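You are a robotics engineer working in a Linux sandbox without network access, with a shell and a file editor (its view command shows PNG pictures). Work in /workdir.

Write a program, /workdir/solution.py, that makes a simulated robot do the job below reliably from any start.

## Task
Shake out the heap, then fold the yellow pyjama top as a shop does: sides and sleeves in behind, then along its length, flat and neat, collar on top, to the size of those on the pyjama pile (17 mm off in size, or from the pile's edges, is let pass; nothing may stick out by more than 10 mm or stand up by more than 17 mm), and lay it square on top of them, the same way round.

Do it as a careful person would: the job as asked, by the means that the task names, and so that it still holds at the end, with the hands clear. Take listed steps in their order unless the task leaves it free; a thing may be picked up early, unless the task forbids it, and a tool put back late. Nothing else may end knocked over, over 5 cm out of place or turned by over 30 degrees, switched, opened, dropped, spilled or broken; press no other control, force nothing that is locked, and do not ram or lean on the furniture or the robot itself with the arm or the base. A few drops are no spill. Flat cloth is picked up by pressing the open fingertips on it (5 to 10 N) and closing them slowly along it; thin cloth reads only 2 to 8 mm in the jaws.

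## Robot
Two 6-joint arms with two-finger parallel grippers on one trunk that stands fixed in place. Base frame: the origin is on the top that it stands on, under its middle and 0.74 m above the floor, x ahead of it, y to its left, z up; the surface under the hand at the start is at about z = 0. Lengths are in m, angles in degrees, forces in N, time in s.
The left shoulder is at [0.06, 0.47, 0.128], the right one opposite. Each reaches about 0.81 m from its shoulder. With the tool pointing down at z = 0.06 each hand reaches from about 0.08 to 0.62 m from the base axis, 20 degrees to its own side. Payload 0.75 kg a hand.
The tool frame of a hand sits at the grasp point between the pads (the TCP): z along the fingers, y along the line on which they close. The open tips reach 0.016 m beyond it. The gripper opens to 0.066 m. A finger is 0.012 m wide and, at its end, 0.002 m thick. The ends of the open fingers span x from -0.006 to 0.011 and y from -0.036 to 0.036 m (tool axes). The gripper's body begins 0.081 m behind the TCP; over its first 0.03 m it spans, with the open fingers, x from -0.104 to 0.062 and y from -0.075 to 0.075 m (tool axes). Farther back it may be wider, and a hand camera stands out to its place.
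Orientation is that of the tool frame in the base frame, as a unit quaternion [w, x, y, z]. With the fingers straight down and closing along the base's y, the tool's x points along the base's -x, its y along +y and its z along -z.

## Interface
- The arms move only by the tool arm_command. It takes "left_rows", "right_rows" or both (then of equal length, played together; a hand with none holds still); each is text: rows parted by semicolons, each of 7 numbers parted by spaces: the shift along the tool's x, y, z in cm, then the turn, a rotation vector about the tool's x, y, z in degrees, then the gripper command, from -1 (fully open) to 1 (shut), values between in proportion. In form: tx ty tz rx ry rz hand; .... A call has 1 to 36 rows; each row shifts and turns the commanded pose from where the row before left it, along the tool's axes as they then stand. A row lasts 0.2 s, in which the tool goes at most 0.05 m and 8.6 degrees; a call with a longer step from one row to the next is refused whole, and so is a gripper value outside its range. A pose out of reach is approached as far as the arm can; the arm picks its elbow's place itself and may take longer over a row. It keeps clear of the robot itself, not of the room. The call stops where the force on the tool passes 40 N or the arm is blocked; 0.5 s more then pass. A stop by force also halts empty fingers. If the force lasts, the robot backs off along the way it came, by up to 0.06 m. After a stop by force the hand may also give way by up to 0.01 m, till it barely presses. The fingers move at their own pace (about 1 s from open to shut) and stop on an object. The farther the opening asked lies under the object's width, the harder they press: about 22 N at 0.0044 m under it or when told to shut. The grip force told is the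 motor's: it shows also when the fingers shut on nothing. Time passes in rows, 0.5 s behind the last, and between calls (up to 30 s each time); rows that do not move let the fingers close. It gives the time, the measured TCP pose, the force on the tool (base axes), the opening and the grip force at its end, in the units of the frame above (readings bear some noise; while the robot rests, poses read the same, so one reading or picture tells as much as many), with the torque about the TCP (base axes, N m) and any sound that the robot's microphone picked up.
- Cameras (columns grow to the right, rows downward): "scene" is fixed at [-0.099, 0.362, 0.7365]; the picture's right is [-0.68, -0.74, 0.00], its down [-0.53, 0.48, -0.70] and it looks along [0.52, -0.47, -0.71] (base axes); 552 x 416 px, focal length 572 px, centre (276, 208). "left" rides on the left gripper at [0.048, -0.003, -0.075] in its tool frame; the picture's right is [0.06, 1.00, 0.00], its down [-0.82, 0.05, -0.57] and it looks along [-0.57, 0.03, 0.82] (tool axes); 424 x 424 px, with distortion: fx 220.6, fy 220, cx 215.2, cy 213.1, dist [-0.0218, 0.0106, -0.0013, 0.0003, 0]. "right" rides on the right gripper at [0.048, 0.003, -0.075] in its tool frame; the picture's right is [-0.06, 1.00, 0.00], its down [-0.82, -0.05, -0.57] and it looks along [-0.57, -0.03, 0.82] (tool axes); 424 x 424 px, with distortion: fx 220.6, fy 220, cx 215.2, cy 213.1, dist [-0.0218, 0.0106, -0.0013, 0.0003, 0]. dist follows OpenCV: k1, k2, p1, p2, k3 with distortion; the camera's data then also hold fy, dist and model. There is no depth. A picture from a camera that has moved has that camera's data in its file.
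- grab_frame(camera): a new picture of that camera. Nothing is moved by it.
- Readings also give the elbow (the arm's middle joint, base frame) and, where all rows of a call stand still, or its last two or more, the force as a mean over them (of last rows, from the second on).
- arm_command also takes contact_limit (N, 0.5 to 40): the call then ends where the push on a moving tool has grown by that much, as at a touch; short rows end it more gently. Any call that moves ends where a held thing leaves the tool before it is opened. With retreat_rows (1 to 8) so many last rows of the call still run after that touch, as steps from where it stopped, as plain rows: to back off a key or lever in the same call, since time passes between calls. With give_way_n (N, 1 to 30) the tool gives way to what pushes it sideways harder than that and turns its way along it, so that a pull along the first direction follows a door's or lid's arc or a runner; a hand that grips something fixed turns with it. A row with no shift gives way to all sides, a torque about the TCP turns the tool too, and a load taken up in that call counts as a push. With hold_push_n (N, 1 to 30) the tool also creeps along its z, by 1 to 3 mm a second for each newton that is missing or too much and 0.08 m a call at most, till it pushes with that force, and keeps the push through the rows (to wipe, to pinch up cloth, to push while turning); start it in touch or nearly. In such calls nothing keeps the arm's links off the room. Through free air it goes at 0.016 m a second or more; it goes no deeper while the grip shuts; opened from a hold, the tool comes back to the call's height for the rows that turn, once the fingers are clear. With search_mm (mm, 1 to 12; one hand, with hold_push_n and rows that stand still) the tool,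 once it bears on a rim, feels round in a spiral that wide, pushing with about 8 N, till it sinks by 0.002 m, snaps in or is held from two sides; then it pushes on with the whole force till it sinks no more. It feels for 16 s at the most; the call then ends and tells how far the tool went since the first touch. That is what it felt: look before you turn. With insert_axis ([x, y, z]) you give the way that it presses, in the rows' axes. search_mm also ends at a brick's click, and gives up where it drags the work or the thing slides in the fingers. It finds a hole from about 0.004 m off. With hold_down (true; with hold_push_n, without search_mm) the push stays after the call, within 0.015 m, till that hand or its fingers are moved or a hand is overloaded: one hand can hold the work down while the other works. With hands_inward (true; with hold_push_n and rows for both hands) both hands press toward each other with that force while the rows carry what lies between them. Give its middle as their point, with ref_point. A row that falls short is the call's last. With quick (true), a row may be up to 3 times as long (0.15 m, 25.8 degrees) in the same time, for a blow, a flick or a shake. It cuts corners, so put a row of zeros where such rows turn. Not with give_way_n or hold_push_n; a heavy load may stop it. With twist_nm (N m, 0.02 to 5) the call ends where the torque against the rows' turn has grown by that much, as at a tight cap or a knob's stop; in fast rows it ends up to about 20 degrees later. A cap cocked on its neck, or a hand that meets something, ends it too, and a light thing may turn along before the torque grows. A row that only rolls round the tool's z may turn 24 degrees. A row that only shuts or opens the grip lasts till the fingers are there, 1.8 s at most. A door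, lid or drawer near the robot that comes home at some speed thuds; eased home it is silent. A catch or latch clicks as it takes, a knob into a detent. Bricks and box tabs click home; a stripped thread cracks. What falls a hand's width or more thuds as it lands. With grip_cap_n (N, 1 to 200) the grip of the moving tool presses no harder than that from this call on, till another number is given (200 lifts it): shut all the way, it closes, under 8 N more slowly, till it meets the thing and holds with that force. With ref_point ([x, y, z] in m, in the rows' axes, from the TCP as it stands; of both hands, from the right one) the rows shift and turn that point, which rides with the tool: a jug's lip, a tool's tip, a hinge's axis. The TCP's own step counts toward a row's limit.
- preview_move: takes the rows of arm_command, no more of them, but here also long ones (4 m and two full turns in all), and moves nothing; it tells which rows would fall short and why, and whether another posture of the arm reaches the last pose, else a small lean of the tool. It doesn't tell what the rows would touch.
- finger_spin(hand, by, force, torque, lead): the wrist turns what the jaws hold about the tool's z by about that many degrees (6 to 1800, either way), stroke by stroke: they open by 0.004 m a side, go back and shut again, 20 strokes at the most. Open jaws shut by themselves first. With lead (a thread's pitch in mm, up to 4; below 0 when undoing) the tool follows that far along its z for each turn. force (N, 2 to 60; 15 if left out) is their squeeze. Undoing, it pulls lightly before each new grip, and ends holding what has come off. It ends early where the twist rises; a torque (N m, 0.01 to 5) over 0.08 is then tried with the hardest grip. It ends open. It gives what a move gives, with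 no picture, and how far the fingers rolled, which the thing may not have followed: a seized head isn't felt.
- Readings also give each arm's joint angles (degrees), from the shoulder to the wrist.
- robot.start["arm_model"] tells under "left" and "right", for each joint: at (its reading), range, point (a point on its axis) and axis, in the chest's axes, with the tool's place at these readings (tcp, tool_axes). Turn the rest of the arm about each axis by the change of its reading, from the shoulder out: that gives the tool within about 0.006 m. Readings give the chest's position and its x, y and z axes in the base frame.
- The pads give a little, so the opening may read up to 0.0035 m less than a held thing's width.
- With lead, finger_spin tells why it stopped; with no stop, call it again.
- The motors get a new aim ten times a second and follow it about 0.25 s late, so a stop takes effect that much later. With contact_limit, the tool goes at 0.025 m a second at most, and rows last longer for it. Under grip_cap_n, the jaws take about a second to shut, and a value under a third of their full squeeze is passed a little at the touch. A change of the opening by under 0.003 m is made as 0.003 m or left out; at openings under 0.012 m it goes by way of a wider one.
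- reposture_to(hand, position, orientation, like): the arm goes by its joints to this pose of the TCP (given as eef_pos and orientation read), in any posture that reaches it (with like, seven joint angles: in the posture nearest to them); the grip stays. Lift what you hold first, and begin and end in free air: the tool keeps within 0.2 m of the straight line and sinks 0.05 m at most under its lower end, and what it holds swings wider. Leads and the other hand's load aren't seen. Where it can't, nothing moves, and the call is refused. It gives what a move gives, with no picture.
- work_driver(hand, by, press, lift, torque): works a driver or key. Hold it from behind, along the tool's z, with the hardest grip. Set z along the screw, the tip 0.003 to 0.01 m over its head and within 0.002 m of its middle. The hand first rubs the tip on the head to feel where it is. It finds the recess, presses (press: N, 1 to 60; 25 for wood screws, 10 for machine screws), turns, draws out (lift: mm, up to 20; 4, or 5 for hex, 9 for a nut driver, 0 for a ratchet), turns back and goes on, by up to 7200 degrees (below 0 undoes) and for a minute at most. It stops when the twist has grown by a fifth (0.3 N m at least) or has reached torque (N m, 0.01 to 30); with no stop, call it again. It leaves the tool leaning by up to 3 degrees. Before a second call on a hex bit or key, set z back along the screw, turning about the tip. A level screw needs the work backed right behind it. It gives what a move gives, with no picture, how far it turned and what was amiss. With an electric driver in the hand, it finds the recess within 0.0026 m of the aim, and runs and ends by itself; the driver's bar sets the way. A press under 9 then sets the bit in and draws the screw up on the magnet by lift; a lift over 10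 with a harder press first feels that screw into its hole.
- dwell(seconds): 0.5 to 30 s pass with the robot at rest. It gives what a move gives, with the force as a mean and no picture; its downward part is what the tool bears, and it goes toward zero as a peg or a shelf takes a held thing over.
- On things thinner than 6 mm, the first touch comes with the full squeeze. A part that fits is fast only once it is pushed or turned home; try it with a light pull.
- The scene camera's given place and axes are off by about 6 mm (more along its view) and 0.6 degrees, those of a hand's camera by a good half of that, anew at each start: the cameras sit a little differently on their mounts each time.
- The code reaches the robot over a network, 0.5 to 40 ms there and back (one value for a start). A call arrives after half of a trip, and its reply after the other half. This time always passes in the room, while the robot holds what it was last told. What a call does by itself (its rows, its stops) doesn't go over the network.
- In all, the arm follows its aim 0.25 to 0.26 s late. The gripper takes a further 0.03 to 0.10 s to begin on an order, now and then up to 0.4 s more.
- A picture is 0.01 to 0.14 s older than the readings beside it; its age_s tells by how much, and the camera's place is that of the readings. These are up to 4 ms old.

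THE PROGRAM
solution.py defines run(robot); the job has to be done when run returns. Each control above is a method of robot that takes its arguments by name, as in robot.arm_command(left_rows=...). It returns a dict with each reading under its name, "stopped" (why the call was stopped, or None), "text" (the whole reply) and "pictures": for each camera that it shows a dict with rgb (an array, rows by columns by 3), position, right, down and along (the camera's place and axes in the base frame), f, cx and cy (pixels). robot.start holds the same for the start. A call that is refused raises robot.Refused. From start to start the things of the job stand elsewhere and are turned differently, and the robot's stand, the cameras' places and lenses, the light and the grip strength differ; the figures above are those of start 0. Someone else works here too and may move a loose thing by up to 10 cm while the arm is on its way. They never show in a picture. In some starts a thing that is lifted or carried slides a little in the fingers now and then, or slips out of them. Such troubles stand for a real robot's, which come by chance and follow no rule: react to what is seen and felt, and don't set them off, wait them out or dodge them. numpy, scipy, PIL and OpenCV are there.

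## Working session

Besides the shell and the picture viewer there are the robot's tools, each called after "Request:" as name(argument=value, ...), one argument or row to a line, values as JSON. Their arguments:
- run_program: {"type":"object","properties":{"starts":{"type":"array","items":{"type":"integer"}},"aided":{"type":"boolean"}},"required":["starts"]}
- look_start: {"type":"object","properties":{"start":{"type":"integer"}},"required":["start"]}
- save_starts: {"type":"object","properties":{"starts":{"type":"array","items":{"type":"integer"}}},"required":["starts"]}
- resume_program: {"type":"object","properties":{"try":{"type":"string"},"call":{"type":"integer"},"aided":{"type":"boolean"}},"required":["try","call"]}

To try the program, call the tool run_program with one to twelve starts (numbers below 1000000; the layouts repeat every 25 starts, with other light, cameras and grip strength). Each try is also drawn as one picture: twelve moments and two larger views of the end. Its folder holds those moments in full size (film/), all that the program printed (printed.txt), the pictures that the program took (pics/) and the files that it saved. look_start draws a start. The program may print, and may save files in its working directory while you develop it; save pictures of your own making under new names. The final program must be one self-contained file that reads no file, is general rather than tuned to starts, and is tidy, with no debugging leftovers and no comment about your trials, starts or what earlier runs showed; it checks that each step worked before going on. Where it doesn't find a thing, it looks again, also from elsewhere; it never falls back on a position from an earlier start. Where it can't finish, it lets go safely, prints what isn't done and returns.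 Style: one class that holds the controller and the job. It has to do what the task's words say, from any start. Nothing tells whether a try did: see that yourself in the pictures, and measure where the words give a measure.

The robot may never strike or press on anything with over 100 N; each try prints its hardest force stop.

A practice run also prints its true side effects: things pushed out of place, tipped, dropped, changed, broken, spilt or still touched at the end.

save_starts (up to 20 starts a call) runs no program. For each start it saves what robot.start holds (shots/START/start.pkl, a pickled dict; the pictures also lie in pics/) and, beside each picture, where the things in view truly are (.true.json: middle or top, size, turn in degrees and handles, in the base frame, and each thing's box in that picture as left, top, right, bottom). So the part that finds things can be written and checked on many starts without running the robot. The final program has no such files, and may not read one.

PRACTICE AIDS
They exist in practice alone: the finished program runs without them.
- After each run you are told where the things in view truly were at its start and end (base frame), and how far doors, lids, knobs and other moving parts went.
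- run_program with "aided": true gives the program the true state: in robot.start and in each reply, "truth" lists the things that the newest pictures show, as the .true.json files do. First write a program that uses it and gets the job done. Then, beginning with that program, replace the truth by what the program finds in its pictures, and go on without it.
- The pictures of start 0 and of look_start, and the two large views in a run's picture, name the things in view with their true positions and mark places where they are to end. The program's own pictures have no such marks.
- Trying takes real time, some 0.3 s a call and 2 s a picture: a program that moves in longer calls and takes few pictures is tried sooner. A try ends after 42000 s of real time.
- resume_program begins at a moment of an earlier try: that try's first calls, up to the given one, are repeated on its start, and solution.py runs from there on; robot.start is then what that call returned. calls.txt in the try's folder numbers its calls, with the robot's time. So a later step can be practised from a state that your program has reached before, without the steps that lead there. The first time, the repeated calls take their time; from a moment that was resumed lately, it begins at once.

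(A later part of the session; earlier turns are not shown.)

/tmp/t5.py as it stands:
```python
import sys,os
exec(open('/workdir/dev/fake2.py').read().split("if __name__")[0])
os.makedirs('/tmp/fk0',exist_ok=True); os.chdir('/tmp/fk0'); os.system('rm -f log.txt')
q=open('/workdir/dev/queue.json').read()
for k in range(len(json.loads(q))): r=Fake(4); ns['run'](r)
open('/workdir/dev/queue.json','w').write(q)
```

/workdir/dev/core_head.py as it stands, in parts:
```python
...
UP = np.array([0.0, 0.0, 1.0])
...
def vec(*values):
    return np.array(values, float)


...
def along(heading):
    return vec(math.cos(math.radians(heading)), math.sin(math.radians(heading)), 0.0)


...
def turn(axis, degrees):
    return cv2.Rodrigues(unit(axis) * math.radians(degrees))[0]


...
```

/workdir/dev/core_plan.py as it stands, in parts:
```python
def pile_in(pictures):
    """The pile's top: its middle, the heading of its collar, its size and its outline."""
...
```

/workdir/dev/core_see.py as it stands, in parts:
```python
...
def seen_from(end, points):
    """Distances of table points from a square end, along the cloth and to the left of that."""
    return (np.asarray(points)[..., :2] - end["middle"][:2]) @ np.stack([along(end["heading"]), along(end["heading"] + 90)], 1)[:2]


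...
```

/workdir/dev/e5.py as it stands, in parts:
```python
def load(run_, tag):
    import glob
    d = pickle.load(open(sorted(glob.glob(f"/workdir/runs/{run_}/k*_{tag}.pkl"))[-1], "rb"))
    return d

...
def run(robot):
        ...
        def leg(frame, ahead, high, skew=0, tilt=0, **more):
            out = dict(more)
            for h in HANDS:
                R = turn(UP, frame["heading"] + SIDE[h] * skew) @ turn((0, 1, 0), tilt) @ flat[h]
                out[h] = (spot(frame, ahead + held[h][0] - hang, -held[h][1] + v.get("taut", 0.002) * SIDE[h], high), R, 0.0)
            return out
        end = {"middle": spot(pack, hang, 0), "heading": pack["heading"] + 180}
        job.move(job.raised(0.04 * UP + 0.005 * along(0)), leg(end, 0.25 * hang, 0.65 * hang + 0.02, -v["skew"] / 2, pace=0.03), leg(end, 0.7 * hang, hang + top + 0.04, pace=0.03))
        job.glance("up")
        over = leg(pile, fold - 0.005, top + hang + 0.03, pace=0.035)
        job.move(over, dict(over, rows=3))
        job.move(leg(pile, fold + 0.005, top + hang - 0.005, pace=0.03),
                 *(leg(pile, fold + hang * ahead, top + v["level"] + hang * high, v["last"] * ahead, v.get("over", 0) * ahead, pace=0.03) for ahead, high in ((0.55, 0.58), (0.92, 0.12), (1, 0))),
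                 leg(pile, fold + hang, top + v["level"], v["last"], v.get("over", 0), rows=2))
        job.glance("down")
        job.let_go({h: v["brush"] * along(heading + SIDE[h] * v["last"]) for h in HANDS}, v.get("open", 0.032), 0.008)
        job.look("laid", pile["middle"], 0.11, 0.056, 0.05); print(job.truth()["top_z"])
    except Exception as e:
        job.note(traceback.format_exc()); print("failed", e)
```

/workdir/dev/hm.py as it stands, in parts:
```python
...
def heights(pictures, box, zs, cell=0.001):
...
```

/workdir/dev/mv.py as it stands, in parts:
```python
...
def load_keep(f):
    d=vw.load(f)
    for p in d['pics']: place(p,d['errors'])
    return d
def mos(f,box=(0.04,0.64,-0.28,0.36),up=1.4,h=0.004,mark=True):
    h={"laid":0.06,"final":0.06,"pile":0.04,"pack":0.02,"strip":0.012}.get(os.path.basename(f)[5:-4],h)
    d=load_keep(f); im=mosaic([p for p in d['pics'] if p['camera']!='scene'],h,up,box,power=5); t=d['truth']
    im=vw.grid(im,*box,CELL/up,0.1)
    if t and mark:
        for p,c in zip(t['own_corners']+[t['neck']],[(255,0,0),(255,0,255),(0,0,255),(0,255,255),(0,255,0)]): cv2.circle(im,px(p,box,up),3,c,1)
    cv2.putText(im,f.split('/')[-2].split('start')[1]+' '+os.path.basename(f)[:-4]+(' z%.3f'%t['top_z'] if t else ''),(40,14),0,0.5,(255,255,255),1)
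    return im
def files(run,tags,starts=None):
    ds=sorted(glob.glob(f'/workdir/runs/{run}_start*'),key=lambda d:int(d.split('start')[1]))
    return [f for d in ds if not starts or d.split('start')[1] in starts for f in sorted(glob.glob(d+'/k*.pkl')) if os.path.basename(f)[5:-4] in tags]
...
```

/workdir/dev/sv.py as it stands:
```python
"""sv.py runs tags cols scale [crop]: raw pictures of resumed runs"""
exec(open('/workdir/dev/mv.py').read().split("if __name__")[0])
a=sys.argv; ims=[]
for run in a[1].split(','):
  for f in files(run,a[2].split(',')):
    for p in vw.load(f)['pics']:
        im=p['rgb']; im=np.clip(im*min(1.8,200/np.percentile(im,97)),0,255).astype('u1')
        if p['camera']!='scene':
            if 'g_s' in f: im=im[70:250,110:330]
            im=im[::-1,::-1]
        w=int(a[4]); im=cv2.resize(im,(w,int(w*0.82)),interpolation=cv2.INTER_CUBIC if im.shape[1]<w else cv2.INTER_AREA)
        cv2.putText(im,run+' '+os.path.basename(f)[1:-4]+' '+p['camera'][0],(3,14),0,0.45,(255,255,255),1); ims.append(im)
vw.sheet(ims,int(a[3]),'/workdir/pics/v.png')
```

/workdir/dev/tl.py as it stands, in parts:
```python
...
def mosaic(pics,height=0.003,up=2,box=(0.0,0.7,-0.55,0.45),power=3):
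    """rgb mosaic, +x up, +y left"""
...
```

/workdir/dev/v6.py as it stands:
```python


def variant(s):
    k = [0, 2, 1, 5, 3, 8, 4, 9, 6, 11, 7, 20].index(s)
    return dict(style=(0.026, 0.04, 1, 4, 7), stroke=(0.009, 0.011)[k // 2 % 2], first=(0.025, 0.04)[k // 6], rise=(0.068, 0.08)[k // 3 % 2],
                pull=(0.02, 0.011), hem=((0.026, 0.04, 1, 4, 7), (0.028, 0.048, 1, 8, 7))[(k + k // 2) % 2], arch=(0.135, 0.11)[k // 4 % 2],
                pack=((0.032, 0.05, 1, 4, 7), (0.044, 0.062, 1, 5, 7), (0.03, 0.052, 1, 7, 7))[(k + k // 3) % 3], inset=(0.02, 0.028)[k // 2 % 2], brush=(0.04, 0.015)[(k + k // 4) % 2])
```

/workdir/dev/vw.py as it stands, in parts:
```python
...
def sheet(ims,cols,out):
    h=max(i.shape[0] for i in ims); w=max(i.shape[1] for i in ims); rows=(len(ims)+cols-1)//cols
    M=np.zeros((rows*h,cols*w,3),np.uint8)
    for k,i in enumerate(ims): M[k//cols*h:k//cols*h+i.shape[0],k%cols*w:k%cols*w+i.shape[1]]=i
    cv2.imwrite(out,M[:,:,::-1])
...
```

```bash
cd /workdir; cat dev/hm.py; python3 - <<'E'
exec(open('/workdir/dev/mv.py').read().split("if __name__")[0])
ims=[]
for r in ('020','021','022'):
    ims.append(mos(files(r,['laid'])[0],(0.27,0.62,-0.33,0.02),up=3))
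for r in ('020','021','022'):
    d=vw.load(files(r,['g_up'])[0]); ims.append(cv2.resize(d['pics'][0]['rgb'][:, 68:484],(525,525)))
vw.sheet(ims,3,'/workdir/pics/v.png')
E
```

```text
"""hm.py run tags starts cols: height maps"""
exec(open('/workdir/dev/mv.py').read().split("if __name__")[0])
import time
def heights(pictures, box, zs, cell=0.001):
    xs, ys = np.arange(box[0], box[1], cell), np.arange(box[2], box[3], cell)
    grid = np.stack([*np.meshgrid(xs, ys, indexing='ij'), np.zeros((len(xs), len(ys)))], -1)
    greys = []
    for p in pictures:
        g = np.log(p['rgb'][..., :2].astype(np.float32).mean(2) + 8)
        g = cv2.GaussianBlur(g, (0, 0), 0.7) - cv2.GaussianBlur(g, (0, 0), 1.6)
        greys.append(np.dstack([g, p['layers'][..., 3]]))
    scores = []
    for z in zs:
        tot = 0; n = 0; sq = 0
        for p, g in zip(pictures, greys):
            w = cv2.remap(g, project(p, grid + z * UP)[0], None, cv2.INTER_LINEAR)
            ok = (w[..., 1] > 0.99).astype(np.float32); a = w[..., 0] * ok
            a = a / np.sqrt(cv2.GaussianBlur(a * a, (0, 0), 3) + 2e-6)
            tot = tot + a; sq = sq + a * a; n = n + ok
        scores.append(cv2.GaussianBlur((tot * tot - sq) / np.maximum(n * (n - 1), 1), (0, 0), 6))
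    scores = np.array(scores)
    return np.array(zs)[scores.argmax(0)], scores.max(0)
if __name__ == '__main__':
    a = sys.argv; ims = []; box = eval(a[5]) if len(a) > 5 else (0.09, 0.39, -0.11, 0.19)
    for f in files(a[1], a[2].split(','), None if a[3] == 'all' else a[3].split(',')):
        d = load_keep(f); t0 = time.time()
        H, S = heights(d['pics'], box, np.arange(-0.004, 0.06, 0.001))
        im = cv2.applyColorMap(np.clip(H / 0.05 * 255, 0, 255).astype('u1'), cv2.COLORMAP_TURBO)[::-1, ::-1, ::-1].copy()
        im[S[::-1, ::-1] < 0.06] //= 3
        m = mosaic(d['pics'], 0.015, 2, box, power=5)
        cv2.putText(im, f.split('/')[-2].split('start')[1] + ' z%.3f' % d['truth']['top_z'], (4, 14), 0, 0.5, (255, 255, 255), 1)
        for k in range(6): cv2.rectangle(im, (10 + 20 * k, 285), (30 + 20 * k, 295), tuple(int(c) for c in cv2.applyColorMap(np.uint8([[min(255, 51 * k)]]), cv2.COLORMAP_TURBO)[0, 0, ::-1]), -1)
        ims += [cv2.resize(m, im.shape[1::-1]), im]
        print(f[-30:], round(time.time() - t0, 1), H[S > 0.2].max().round(3), np.median(S).round(2))
    vw.sheet(ims, int(a[4]), '/workdir/pics/v.png')
```

View /workdir/pics/v.png

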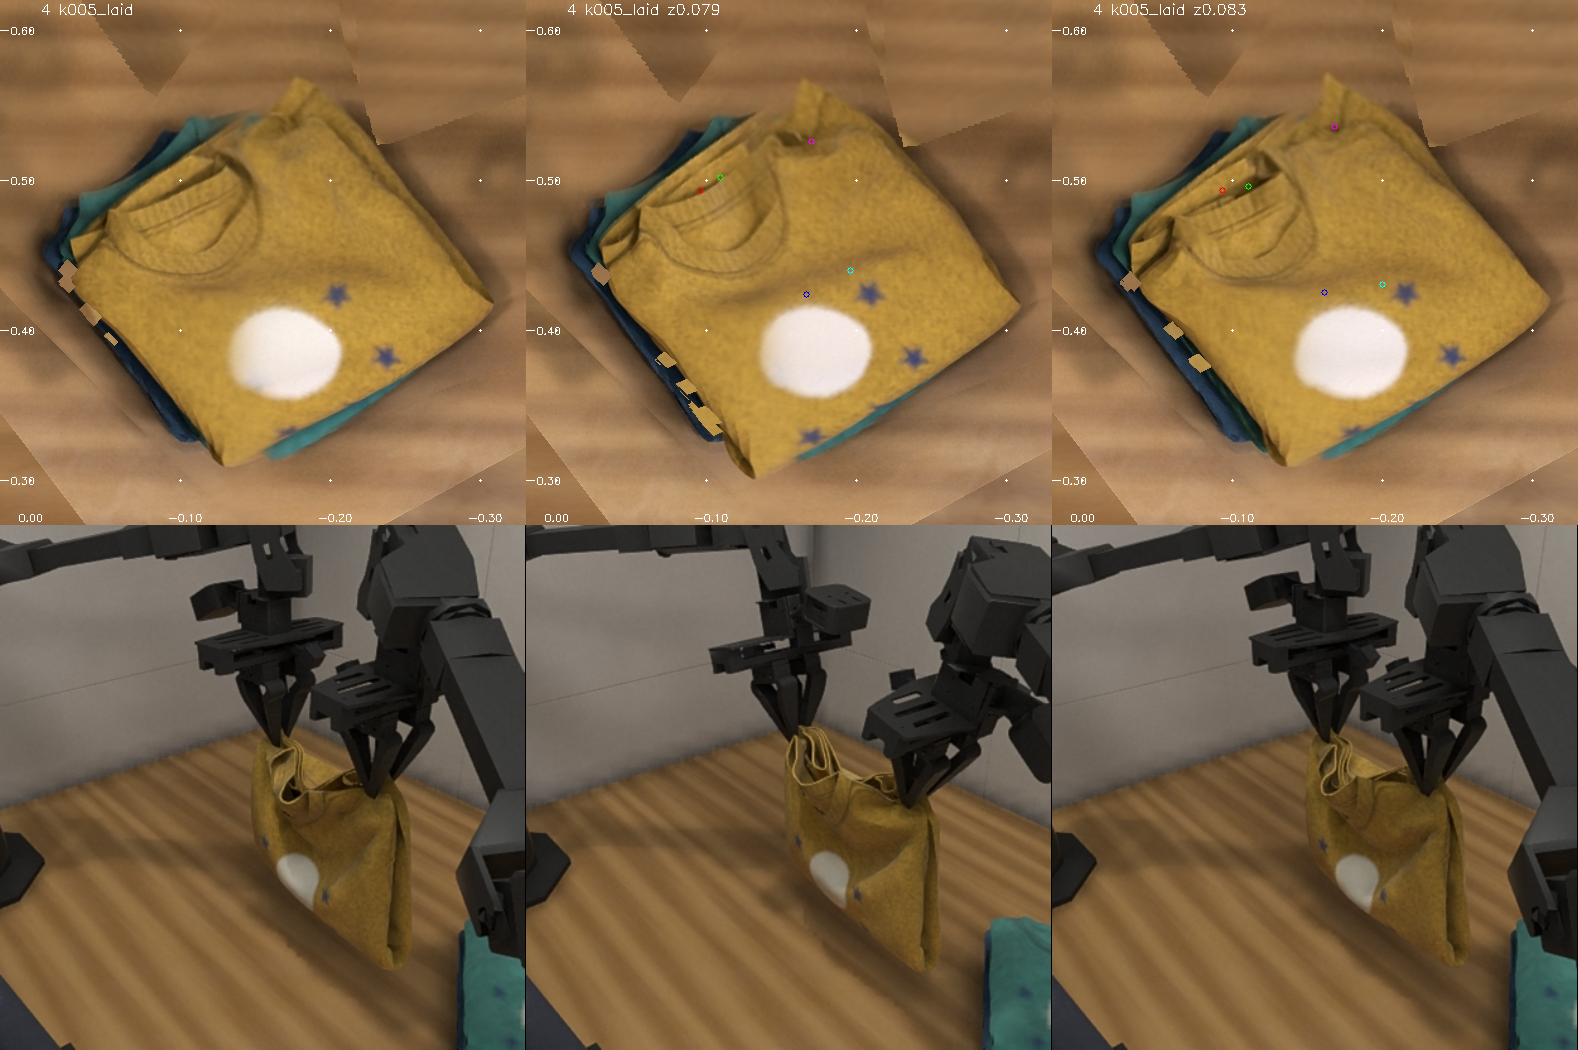

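```bash
cd /workdir; grep -h "KEEP . laid" runs/02[12]_start4/log.txt | cut -c1-700; grep -h "KEEP 9 pack" runs/016_start4/log.txt | cut -c1-700; python3 -c "
import json,glob
for t in json.load(open(glob.glob('shots/4/pics/*right*.true.json')[0]))['things']: print(t)"; grep -h "\] pile " runs/016_start4/log.txt; tail -22 runs/020_start4/log.txt | head -12 | cut -c1-200; sed -n '/held/,/laid/p' runs/021_start4/log.txt | grep -v KEEP | cut -c1-200
```

```text
[410.6 316 #32] KEEP 5 laid {'centre': [0.431, -0.171, 0.055], 'corners': [[0.307, -0.131, 0.057], [0.423, -0.309, 0.046], [0.569, -0.17, 0.055], [0.462, -0.034, 0.053]], 'top_z': 0.079, 'own_corners': [[0.493, -0.096, 0.051], [0.526, -0.17, 0.063], [0.424, -0.167, 0.055], [0.44, -0.196, 0.047]], 'lies_open': 0.3, 'neck': [0.502, -0.109, 0.052]} PILES {True: ([0.448, -0.151, 0.031], -55.0), False: ([0.454, -0.147, 0.01], -56.0)}
[410.6 317 #32] KEEP 5 laid {'centre': [0.433, -0.173, 0.055], 'corners': [[0.317, -0.135, 0.058], [0.428, -0.312, 0.042], [0.568, -0.172, 0.058], [0.463, -0.035, 0.057]], 'top_z': 0.083, 'own_corners': [[0.493, -0.093, 0.053], [0.536, -0.168, 0.062], [0.425, -0.161, 0.057], [0.431, -0.2, 0.046]], 'lies_open': 0.29, 'neck': [0.496, -0.111, 0.057]} PILES {True: ([0.448, -0.151, 0.031], -55.0), False: ([0.454, -0.147, 0.01], -56.0)}
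[346.7 1986 #229] KEEP 9 pack {'centre': [0.259, 0.04, 0.011], 'corners': [[0.155, 0.141, 0.006], [0.163, -0.056, 0.023], [0.352, -0.064, 0.018], [0.352, 0.142, 0.015]], 'top_z': 0.04, 'own_corners': [[0.158, 0.073, 0.004], [0.165, -0.04, 0.005], [0.239, 0.054, 0.013], [0.236, 0.004, 0.018]], 'lies_open': 0.3, 'neck': [0.146, 0.052, 0.002]} PILES {True: ([0.457, -0.412, 0.031], -117.0), False: ([0.466, -0.408, 0.01], -119.0)}
{'name': 'yellow pyjama top', 'centre': [0.288, 0.057, 0.032], 'corners': [[0.187, 0.108, 0.004], [0.336, -0.06, 0.008], [0.386, 0.013, 0.002], [0.217, 0.157, 0.004]], 'top_z': 0.111, 'own_corners': [[0.209, 0.053, 0.001], [0.281, 0.062, 0.001], [0.337, -0.041, 0.001], [0.233, 0.134, 0.001]], 'lies_open': 0.2, 'neck': [0.372, 0.035, 0.005], 'box': [233, -6, 434, 139]}
{'name': 'folded pyjama top', 'centre': [0.457, -0.412, 0.031], 'size': [0.189, 0.229, 0.021], 'yaw': -117.0, 'tilt': 0, 'foot_top_z': [0.021, 0.042], 'box': [-1, 120, 63, 223]}
{'name': 'folded pyjama top', 'centre': [0.466, -0.408, 0.01], 'size': [0.189, 0.229, 0.021], 'yaw': -119.0, 'tilt': 0, 'foot_top_z': [-0.002, 0.022], 'box': [-1, 115, 79, 202]}
[65.4 88 #64] pile {'middle': array([ 0.4527, -0.4091,  0.    ]), 'heading': -25.897953097120535, 'width': 0.18929161942291153, 'fit': 0.9712456, 'length': 0.23053671679966733}
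[367.4 2006 #245] pile {'middle': array([ 0.4395, -0.1512,  0.    ]), 'heading': 35.22838384335387, 'width': 0.18898232138576854, 'fit': 0.98095906, 'length': 0.2285643551897209}
[390.1 202 #10] KEEP 2 g_s {} PILES {}
[390.1 202 #10] PINCH right 0.0067
[390.1 203 #10] held {'left': array([ 0.175, -0.072]), 'right': array([0.1656, 0.0709])} {'middle': array([0.3541, 0.0442, 0.    ]), 'heading': -179.36487063540437, 'width': 0.21145635931435972, 'fit'
[393.1 239 #11]    11  l [0.303 0.118 0.248] e[-4.  1. -4.] F[-2.7, 4.3, -2.2] g0.0045 r [ 0.298 -0.026  0.248] e[-1.  3. -4.] F[-3.4, -5.5, -4.1] g0.0061 
[393.1 241 #14] KEEP 3 g_up {} PILES {}
[396.0 269 #15]    11  l [ 0.304 -0.156  0.235] e[-1. -0. -8.] F[-2.7, 7.3, -2.9] g0.0043 r [ 0.384 -0.278  0.231] e[  3.   4. -11.] F[3.8, 3.3, 0.5] g0.0061 
[399.1 315 #16]    13  l [ 0.443 -0.058  0.057] e[-5. -3. -1.] F[-5.4, 3.6, 3.4] g0.0042 r [ 0.519 -0.184  0.057] e[-5. -3. -1.] F[-5.6, -3.3, 2.5] g0.0062 
[399.1 317 #19] KEEP 4 g_down {} PILES {}
[401.5 352 #20]    7  l [ 0.463 -0.018  0.15 ] e[ -1.  -0. -28.] F[-3.0, 1.7, -1.5] g0.0316 r [ 0.564 -0.174  0.147] e[  1.   3. -31.] F[0.3, 1.2, -1.4] g0.0322 
[406.3 356 #21]    21  l [ 0.366 -0.026  0.204] e[  5.  -3. -26.] F[5.6, -8.0, 2.9] g0.0656 r [ 0.368 -0.27   0.218] e[  3.   1. -11.] F[4.0, 0.9, 1.6] g0.066 
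[407.0 357 #22]   settle left [  5.  -3. -26.] [  5.  -2. -30.] None
[407.7 358 #23]   settle right [  3.   1. -11.] [  3.   0. -12.] None
[391.8 179 #10] held {'left': array([ 0.1697, -0.0803]), 'right': array([0.16  , 0.0792])} {'middle': array([0.3541, 0.0442, 0.    ]), 'heading': -179.36487063540437, 'width': 0.21145635931435972, 'fi
[395.0 213 #11]    12  l [0.306 0.128 0.242] e[-3.  2. -5.] F[-2.6, 3.5, -1.8] g0.0044 r [ 0.299 -0.035  0.242] e[-1.  3. -5.] F[-3.1, -4.3, -3.4] g0.0047 
[397.8 240 #15]    11  l [ 0.299 -0.15   0.231] e[-0. -1. -6.] F[-2.9, 8.2, -3.9] g0.004 r [ 0.39  -0.283  0.225] e[  5.   6. -12.] F[3.7, 3.2, -0.3] g0.0046 
[400.9 283 #16]    13  l [ 0.433 -0.054  0.057] e[-5. -3. -1.] F[-6.2, 4.3, 3.3] g0.0042 r [ 0.521 -0.19   0.058] e[-4.  0.  0.] F[-2.4, -0.7, 3.1] g0.0047 
[403.3 309 #20]    7  l [ 0.47  -0.028  0.14 ] e[ -1.  -1. -38.] F[-1.5, -0.4, -2.1] g0.0322 r [ 0.558 -0.165  0.146] e[  2.   3. -32.] F[0.8, 1.3, -1.3] g0.0317 
[406.2 311 #21]    11  l [ 0.366 -0.026  0.203] e[  5.  -4. -27.] F[5.1, -7.4, 2.4] g0.066 r [ 0.369 -0.268  0.217] e[  4.   3. -11.] F[4.1, 1.0, 1.4] g0.0657 
[406.9 311 #22]   settle left [  5.  -4. -27.] [  4.  -3. -30.] None
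[407.6 312 #23]   settle right [  4.   3. -11.] [  3.   1. -12.] None
[408.9 313 #26]    3  l [ 0.412 -0.037  0.199] e[  2.  -3. -31.] F[6.7, -5.6, 2.8] g0.066 r [ 0.409 -0.267  0.229] e[-1.  0. -1.] F[-0.2, 0.0, 1.9] g0.0657 
[409.6 314 #27]   settle left [  2.  -3. -31.] [  2.  -3. -31.] None
[410.6 315 #30]    2  l [ 0.443 -0.019  0.215] e[ -0.  -1. -17.] F[-4.4, 3.8, -2.6] g0.066 r [ 0.45  -0.27   0.224] e[-5. -2. -5.] F[-3.9, -1.3, -1.2] g0.0657 
```

```bash
cd /workdir; cat > dev/pv.py <<'E'
"""pv.py runs tags [starts] [cols]: mosaic + height map in the pile's (or pack's) true frame"""
exec(open('/workdir/dev/hm.py').read().split("if __name__")[0])
def framed(d,c,h):
    R=turn(UP,-h); out=[]
    for p in d['pics']:
        q=dict(p); q['place']=R@(p['place']-vec(*c[:2],0)); q['view']=R@p['view']; out.append(q)
    return out
a=sys.argv; ims=[]; box=(-0.15,0.15,-0.15,0.15)
for run in a[1].split(','):
  for f in files(run,a[2].split(','),None if len(a)<4 or a[3]=='all' else a[3].split(',')):
    d=load_keep(f); t=d['truth']; onpile=f[-8:-4]!='pack'
    if onpile: c,h=d['piles'][True] if d['piles'] else ([0.448,-0.151],-55); h+=90; z0=0.042
    else: C=np.array(t['corners']); c=vec(np.sort(C[:,0])[2:].mean()-0.1145,C[:,1].mean()); h=180; z0=0
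    pics=framed(d,c,h)
    H,S=heights(pics,box,np.arange(-0.004,0.056,0.001)+z0); H=H-z0
    im=cv2.applyColorMap(np.clip(H/0.05*255,0,255).astype('u1'),cv2.COLORMAP_TURBO)[::-1,::-1,::-1].copy(); im[S[::-1,::-1]<0.06]//=3
    m=cv2.resize(mosaic(pics,z0+0.02,2,box,power=5),im.shape[1::-1])
    for k in (m,im):
        cv2.rectangle(k,(150-95,150-115),(150+95,150+115),(255,255,255),1)
    if t:
        L=lambda P:(np.array(P)[...,:2]-c[:2])@np.stack([along(h),along(h+90)],1)[:2]
        for P,col in [(p,(255,0,0)) for p in t['corners']]+[(t['neck'],(0,255,0))]+[(p,(0,0,255)) for p in t['own_corners'][:2]]:
            u,v=L(P); cv2.circle(m,(int(150-1000*v),int(150-1000*u)),3,col,1)
    cv2.putText(m,run+' '+f.split('/')[-2].split('start')[1]+' '+f[-9:-4]+(' z%.3f'%(t['top_z']-z0) if t else ''),(4,14),0,0.5,(255,255,255),1)
    ims+=[m,im]
vw.sheet(ims,int(a[4]) if len(a)>4 else 6,'/workdir/pics/v.png')
E
python3 dev/pv.py 016,020,021,022 pack,laid 4,6 6
```

```text
Traceback (most recent call last):
  File "/workdir/dev/pv.py", line 2, in <module>
    exec(open('/workdir/dev/hm.py').read().split("if __name__")[0])
    ~~~~^^^^^^^^^^^^^^^^^^^^^^^^^^^^^^^^^^^^^^^^^^^^^^^^^^^^^^^^^^^
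  File "<string>", line 2
    exec(open('/workdir/dev/mv.py').read().split("
                                                 ^
SyntaxError: unterminated string literal (detected at line 2)
```

View /workdir/pics/v.png

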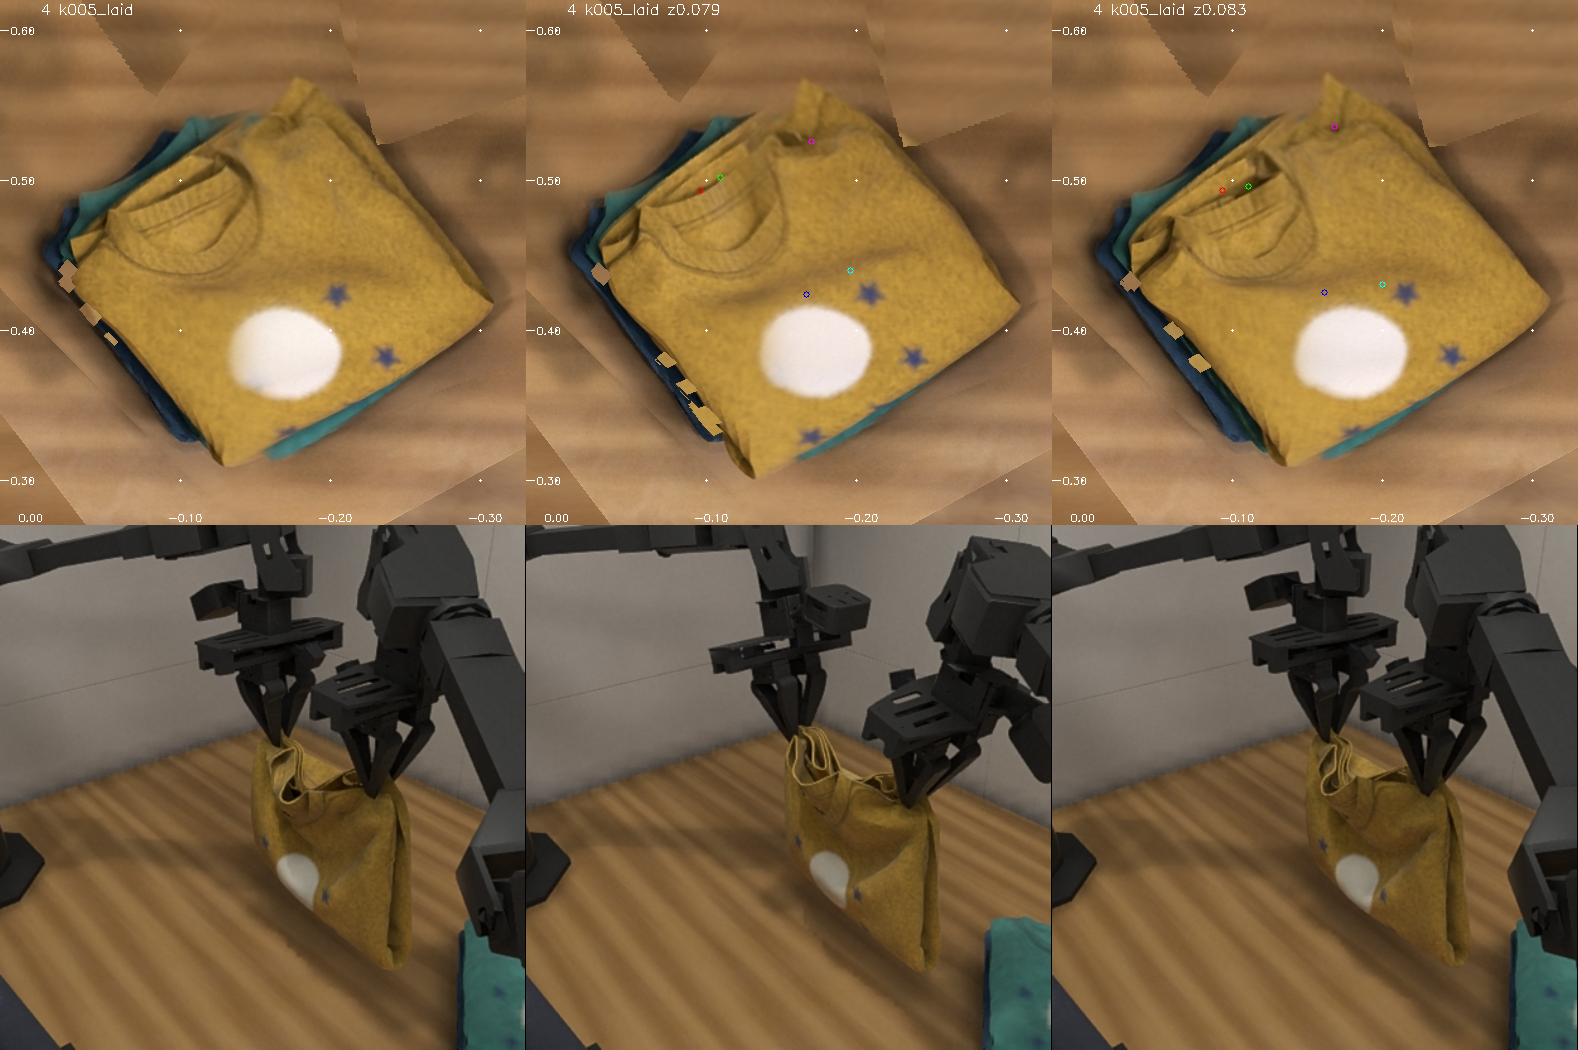

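```bash
cd /workdir; sed -i '2s/.*/exec(open("\/workdir\/dev\/hm.py").read().rsplit("if __name__",1)[0])/' dev/pv.py; python3 dev/pv.py 016,020,021,022 pack,laid 4,6 6 && echo ok
```

```text
ok
```

View /workdir/pics/v.png

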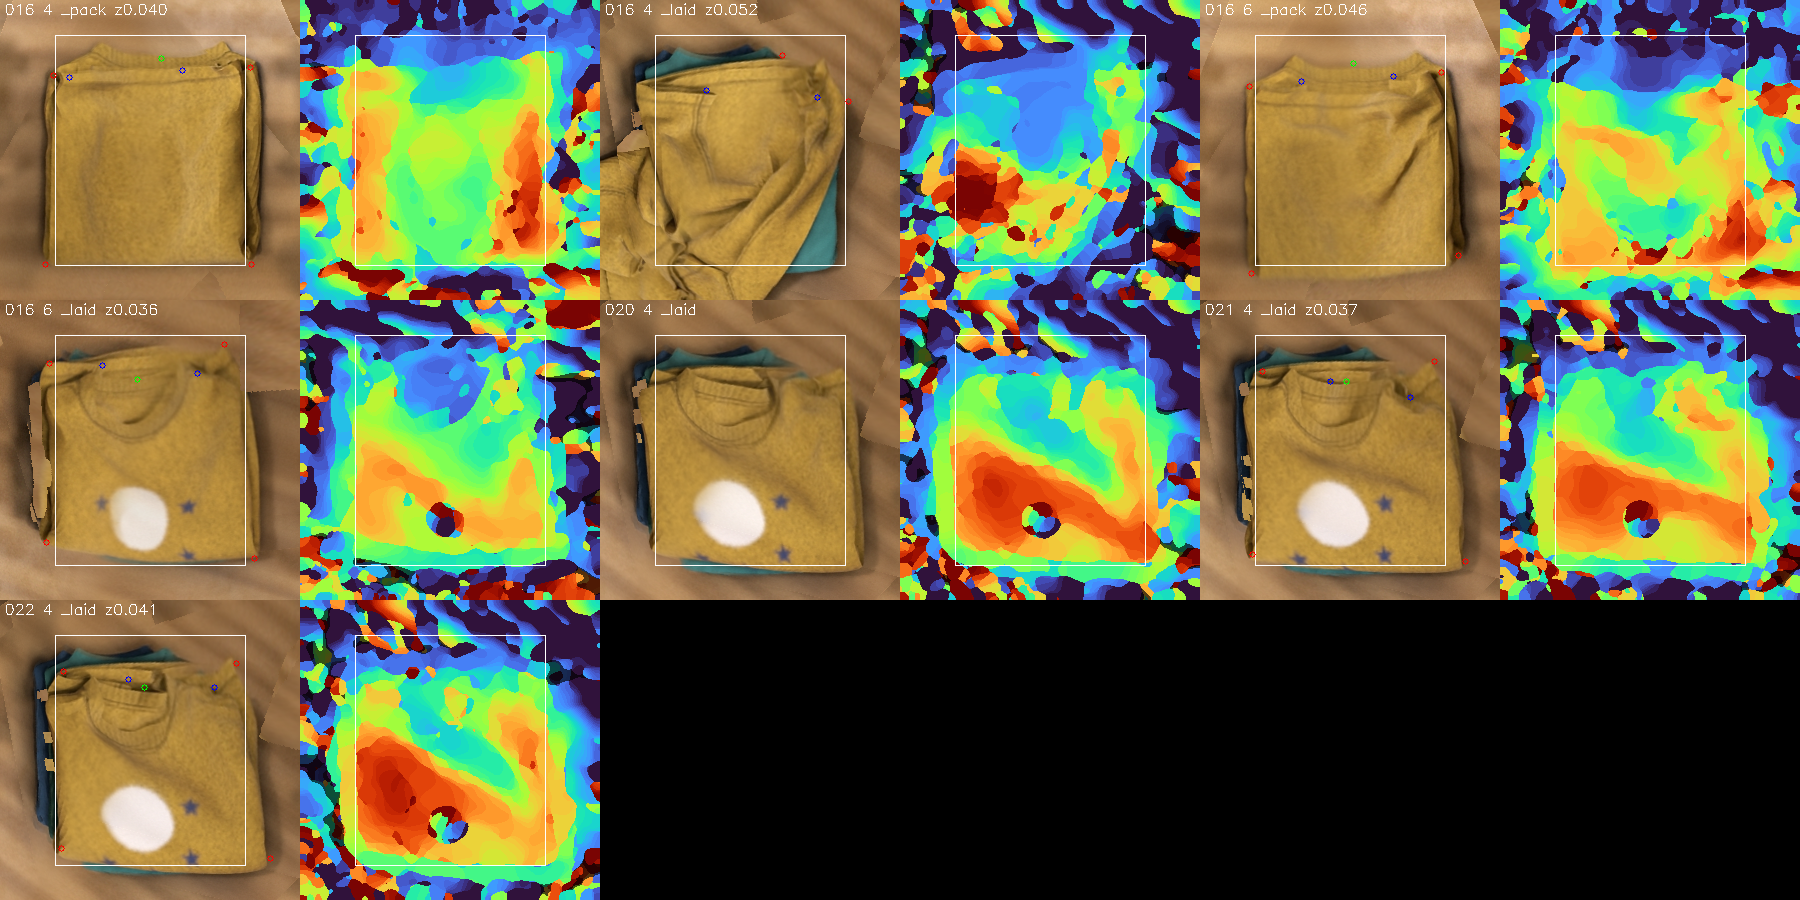

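```bash
cd /workdir; cat > /tmp/pb.py <<'E'
exec(open('/workdir/dev/mv.py').read().split("if __name__")[0]); exec(open('/workdir/dev/core_plan.py').read())
out=[]
for f in files('016',['pile']):
    d=load_keep(f); p=pile_in(d['pics']); c,h=d['piles'][True]; h+=90
    e=seen_from(dict(middle=vec(*c),heading=h),p['middle']); out.append((*e*1000,p['heading']-h,p['length']*1000,p['width']*1000,*(p['middle'][:2]-c[:2])*1000))
out=np.array(out); np.set_printoptions(precision=1,suppress=True,linewidth=200)
print(out[:,0]);print(out[:,1]); print(out.mean(0),out.std(0))
E
python3 /tmp/pb.py
cd dev; python3 - <<'E'
s=open('e5.py').read()
s=s.replace('leg(pile, fold + hang * ahead, top','leg(pile, fold + (hang + v["pull"]) * ahead, top').replace('leg(pile, fold + hang, top + v["level"]','leg(pile, fold + hang + v["pull"], top + v["level"]')
open('e5.py','w').write(s)
E
./mk job_pile.py job_cloth.py devrun.py v6.py e5.py
echo '[{"src":"016_start4","skew":40,"tilt":22,"first":0.04,"opening":0.06,"level":0.016,"last":30,"brush":0.04,"pull":0.035,"taut":0.008},{"src":"016_start4","skew":40,"tilt":13,"first":0.04,"opening":0.06,"level":0.012,"last":30,"brush":0.04,"pull":0.035,"taut":0.014}]' > queue.json; python3 /tmp/t5.py | cut -c1-200
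```

```text
[ 6.1  4.  -5.7  6.7  4.7 -2.1 -0.6 -5.1 -7.   2.5  2.   3.1  0.7  2.6  3.  -9.5 -8.6  1.1 -0.4 -1.2 -0.9 -1.1 -2.8]
[-0.9 -2.3 -1.1  0.3  0.6 -1.5 -1.3  0.6  4.7 -1.2 -2.2  2.6  1.9 -1.   1.8  2.8  2.8 -1.4 -2.2  0.7  0.1  0.3 -0.4]
[ -0.4   0.2   0.5 228.9 188.5  -0.4   0.1] [4.4 1.8 0.5 3.  2.2 4.4 1.9]
0
0
```

Request:
resume_program(
  try="016_start4",
  call=245,
  aided=true,
)

```text
start 4: the program ran to its end; ended at 415 s after 32 calls; force stops 0; side effects: pj pile was pushed out of place; picture: runs/023_start4/film.png
truly, at the start (base frame, m): yellow pyjama top middle [0.288, 0.057, 0.032], its own corners (two of the hem, then the upper outer ends) [[0.209, 0.053, 0.001], [0.281, 0.062, 0.001], [0.337, -0.041, 0.001], [0.233, 0.134, 0.001]], the middle of its top edge [0.372, 0.035, 0.005], 20% lying open; folded pyjama top middle [0.457, -0.412, 0.031], turned -117.0 degrees; folded pyjama top middle [0.466, -0.408, 0.01], turned -119.0 degrees
truly, at the end (base frame, m): yellow pyjama top middle [0.455, -0.148, 0.054], its own corners (two of the hem, then the upper outer ends) [[0.523, -0.066, 0.05], [0.571, -0.154, 0.058], [0.448, -0.142, 0.051], [0.45, -0.172, 0.047]], the middle of its top edge [0.53, -0.076, 0.051], 30% lying open; folded pyjama top middle [0.448, -0.151, 0.031], turned -55.0 degrees; folded pyjama top middle [0.454, -0.147, 0.01], turned -56.0 degrees
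0.08
```

Request:
resume_program(
  try="016_start4",
  call=245,
  aided=true,
)

```text
start 4: the program ran to its end; ended at 411 s after 32 calls; force stops 0; side effects: pj pile was pushed out of place; picture: runs/024_start4/film.png
truly, at the start (base frame, m): yellow pyjama top middle [0.288, 0.057, 0.032], its own corners (two of the hem, then the upper outer ends) [[0.209, 0.053, 0.001], [0.281, 0.062, 0.001], [0.337, -0.041, 0.001], [0.233, 0.134, 0.001]], the middle of its top edge [0.372, 0.035, 0.005], 20% lying open; folded pyjama top middle [0.457, -0.412, 0.031], turned -117.0 degrees; folded pyjama top middle [0.466, -0.408, 0.01], turned -119.0 degrees
truly, at the end (base frame, m): yellow pyjama top middle [0.455, -0.151, 0.054], its own corners (two of the hem, then the upper outer ends) [[0.515, -0.061, 0.051], [0.577, -0.162, 0.054], [0.452, -0.145, 0.051], [0.465, -0.169, 0.047]], the middle of its top edge [0.521, -0.078, 0.047], 30% lying open; folded pyjama top middle [0.448, -0.151, 0.031], turned -55.0 degrees; folded pyjama top middle [0.454, -0.147, 0.01], turned -56.0 degrees
0.082
```

```bash
cd /workdir; python3 dev/pv.py 023,024 laid all 4
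```

```text
(no output)
```

View /workdir/pics/v.png

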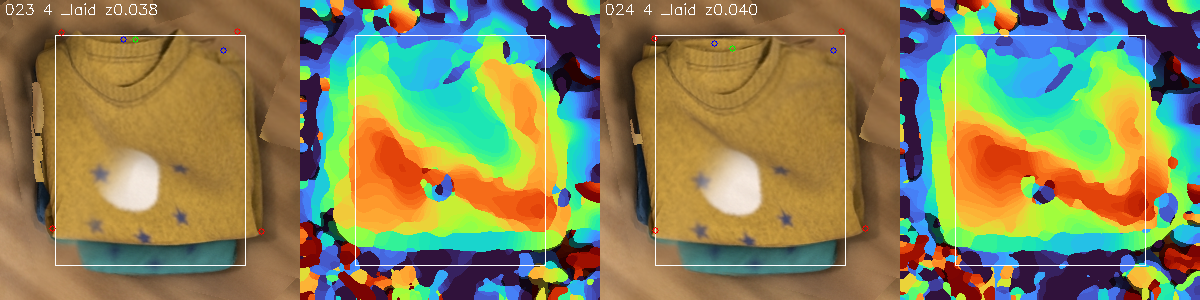

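```bash
cd /workdir; ls runs | tail -5; cat dev/queue.json
grep -h "KEEP . laid" runs/02[34]_start4/log.txt | cut -c1-420; sed -n '/held/,/laid/p' runs/023_start4/log.txt | grep -v KEEP | cut -c1-200 | head -5; grep -nE "KEEP|PINCH|\] (strip|top) " runs/016_start4/log.txt | cut -c1-75 | sed -n '12,36p'
```

```text
020_start4
021_start4
022_start4
023_start4
024_start4
[][415.1 379 #32] KEEP 5 laid {'centre': [0.455, -0.148, 0.054], 'corners': [[0.328, -0.116, 0.055], [0.445, -0.289, 0.062], [0.595, -0.155, 0.041], [0.494, -0.011, 0.032]], 'top_z': 0.08, 'own_corners': [[0.523, -0.066, 0.05], [0.571, -0.154, 0.058], [0.448, -0.142, 0.051], [0.45, -0.172, 0.047]], 'lies_open': 0.3, 'neck': [0.53, -0.076, 0.051]} PILES {True: ([0.448, -0.151, 0.031], -55.0), False: ([0.454, -0.147, 0.0
[411.2 309 #32] KEEP 5 laid {'centre': [0.455, -0.151, 0.054], 'corners': [[0.328, -0.12, 0.058], [0.45, -0.29, 0.058], [0.598, -0.158, 0.037], [0.485, -0.009, 0.042]], 'top_z': 0.082, 'own_corners': [[0.515, -0.061, 0.051], [0.577, -0.162, 0.054], [0.452, -0.145, 0.051], [0.465, -0.169, 0.047]], 'lies_open': 0.3, 'neck': [0.521, -0.078, 0.047]} PILES {True: ([0.448, -0.151, 0.031], -55.0), False: ([0.454, -0.147, 0.
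[390.2 155 #10] held {'left': array([ 0.1754, -0.0721]), 'right': array([0.1662, 0.0707])} {'middle': array([0.3541, 0.0442, 0.    ]), 'heading': -179.36487063540437, 'width': 0.21145635931435972, 'fi
[393.1 197 #11]    11  l [0.304 0.124 0.249] e[-3.  0. -3.] F[-3.4, 4.0, -3.4] g0.0046 r [ 0.298 -0.033  0.248] e[-1.  3. -5.] F[-3.3, -4.8, -2.8] g0.0042 
[395.9 237 #15]    11  l [ 0.3   -0.15   0.236] e[-1.  0. -7.] F[-2.9, 7.1, -3.1] g0.0045 r [ 0.387 -0.282  0.232] e[  3.   4. -11.] F[2.8, 1.9, 1.1] g0.0041 
[399.1 284 #16]    13  l [ 0.467 -0.034  0.058] e[-6. -4. -0.] F[-7.5, 5.3, 2.1] g0.0045 r [ 0.551 -0.166  0.057] e[-6. -2. -1.] F[-8.6, -4.3, 3.0] g0.0043 
[406.0 369 #20]    7  l [0.488 0.006 0.143] e[ -1.  -1. -35.] F[2.0, -2.0, -0.7] g0.0308 r [ 0.595 -0.159  0.143] e[ -1.   2. -35.] F[1.6, 1.1, -2.1] g0.0323 
96:[186.7 925 #138] top {'middle': array([0.158 , 0.0415, 0.    ]), 'headin
102:[197.0 962 #143] PINCH hem left (0.026, 0.04, 1, 4, 7) 0 0.0025
105:[206.1 1060 #145] PINCH hem right (0.026, 0.04, 1, 4, 7) 0 0.0026
115:[225.6 1195 #160] KEEP 6 lay {'centre': [0.333, 0.05, 0.004], 'corners'
116:[225.6 1195 #160] top {'middle': array([0.5576, 0.0451, 0.    ]), 'head
122:[235.8 1237 #165] PINCH side right (0.026, 0.04, 1, 4, 7) 0 0.0022
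131:[255.9 1380 #173] PINCH side left (0.026, 0.04, 1, 4, 7) 0 0.0026
138:[270.4 1490 #185] KEEP 7 sides {'centre': [0.344, 0.052, 0.006], 'corne
145:[285.0 1591 #190] PINCH cuff right (0.026, 0.04, 1, 4, 7) 0 0.0038
155:[301.9 1684 #198] PINCH cuff left (0.026, 0.04, 1, 4, 7) 0 0.0027
162:[313.0 1736 #210] KEEP 8 strip {'centre': [0.341, 0.044, 0.007], 'corne
163:[313.0 1736 #210] strip {'middle': array([0.5603, 0.0476, 0.    ]), 'he
168:[325.6 1832 #214] PINCH length left (0.028, 0.048, 1, 8, 7) 0 0.0083
171:[330.1 1880 #216] PINCH length right (0.028, 0.048, 1, 8, 7) 0 0.0025
179:[346.7 1986 #229] KEEP 9 pack {'centre': [0.259, 0.04, 0.011], 'corners
185:[359.1 2000 #236] KEEP 10 g_pushed {'centre': [0.259, 0.04, 0.011], 'co
192:[367.4 2006 #245] KEEP 11 pile {'centre': [0.259, 0.04, 0.011], 'corner
198:[377.4 2079 #249] PINCH pack left (0.03, 0.052, 1, 7, 7) 0 0.0035
201:[386.5 2211 #251] PINCH pack right (0.03, 0.052, 1, 7, 7) 0 0.0
205:[396.7 2368 #254] PINCH pack right (0.03, 0.052, 1, 7, 7) 0.004 0.0038
207:[397.6 2383 #258] KEEP 12 g_pack_lift {'centre': [0.258, 0.038, 0.014],
217:[413.9 2519 #266] PINCH pack left (0.05, 0.064, 1, 6, 8) 0 0.007
220:[422.9 2611 #268] PINCH pack right (0.05, 0.064, 1, 6, 8) 0 0.0063
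222:[424.4 2624 #272] KEEP 13 g_pack_lift {'centre': [0.262, 0.038, 0.016],
225:[426.1 2638 #276] KEEP 14 g_pack_up {'centre': [0.255, 0.039, 0.073], '
```

```bash
cd /workdir; grep -c "stopped" runs/01[0-6]_*/log.txt | grep -v ":0"; grep -h "stopped" runs/01[0-6]_*/log.txt | sed -E 's/.*(stopped.*)/\1/' | cut -c1-110 | sed -E 's/[0-9]+/N/g' | sort | uniq -c; grep -h "left the tool" -B1 runs/01[0-6]_*/log.txt | grep PINCH | cut -c1-90; echo; grep -h PINCH runs/01[456]_*/log.txt | awk '{st=$5; g=$NF; d=$(NF-1); n[st" "$6]++; if (g<0.0015) m[st" "$6]++} END {for (k in n) print k, n[k], m[k]+0}' | sort
```

```text
runs/010_start0/log.txt:1
runs/011_start8/log.txt:1
runs/014_start3/log.txt:1
runs/015_start3/log.txt:1
runs/015_start4/log.txt:1
runs/015_start9/log.txt:1
runs/016_start5/log.txt:1
runs/016_start9/log.txt:3
      1 stopped in row N (left hand): the force on the tool passed its limit at N N (the readings are from after the 
      2 stopped in row N (left hand): the held thing left the tool; the commanded pose is now the measured one
      2 stopped in row N (right hand): the force on the tool passed its limit at N N (the readings are from after th
      2 stopped in row N (right hand): the force on the tool passed its limit at N N (the readings are from after the
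      3 stopped in row N (right hand): the held thing left the tool; the commanded pose is now the measured one
[380.7 2371 #250] PINCH pack right (0.02, 0.04, 1, 3, 7) 0.008 0.0038
[389.2 2292 #264] PINCH pack right (0.02, 0.04, 1, 3, 7) 0 0.0066
[307.8 1805 #198] PINCH length right (0.026, 0.04, 1, 4, 7) 0.008 0.0057

cuff left 36 0
cuff right 38 2
heap left 36 0
heap right 36 0
hem left 75 0
hem right 75 0
length left 24 0
length right 24 2
pack left 26 1
pack right 29 4
side left 36 0
side right 36 0
```

```bash
cd /workdir; python3 dev/mv.py 016 lay1,across,lay,stroked 2,4,8,11,20 8 0.75 0.04,0.68,-0.26,0.38; for s in 2 4 8 11 20; do echo -n "$s "; grep -hE "\] top " runs/016_start$s/log.txt | sed -E "s/.*'heading': (-?[0-9]+).*'width': ([0-9.]{1,5}).*'fit': ([0-9.]{1,4}).*'length': ([0-9.]{1,5}).*'area': ([0-9.]{1,5}).*/h\1 w\2 f\3 l\4 a\5 |/" | tr '\n' ' '; echo; done
```

```text
2 h-179 w0.323 f0.98 l0.302 a0.101 | h89 w0.324 f0.99 l0.285 a0.094 | h-177 w0.322 f0.99 l0.437 a0.142 | h-176 w0.321 f0.99 l0.434 a0.146 | 
4 h174 w0.322 f0.98 l0.302 a0.099 | h0 w0.325 f0.99 l0.439 a0.141 | h5 w0.321 f0.97 l0.430 a0.137 | h179 w0.328 f0.99 l0.440 a0.148 | 
8 h-174 w0.319 f0.99 l0.316 a0.104 | h89 w0.321 f0.99 l0.261 a0.087 | h177 w0.313 f0.98 l0.444 a0.143 | h176 w0.312 f0.98 l0.439 a0.139 | 
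11 h-174 w0.320 f0.99 l0.313 a0.101 | h87 w0.320 f0.99 l0.277 a0.090 | h-178 w0.316 f0.98 l0.442 a0.138 | h172 w0.318 f0.97 l0.428 a0.141 | 
20 h-176 w0.321 f0.99 l0.310 a0.101 | h88 w0.322 f0.99 l0.290 a0.093 | h-177 w0.322 f0.98 l0.443 a0.143 | h-179 w0.317 f0.99 l0.437 a0.138 | 
```

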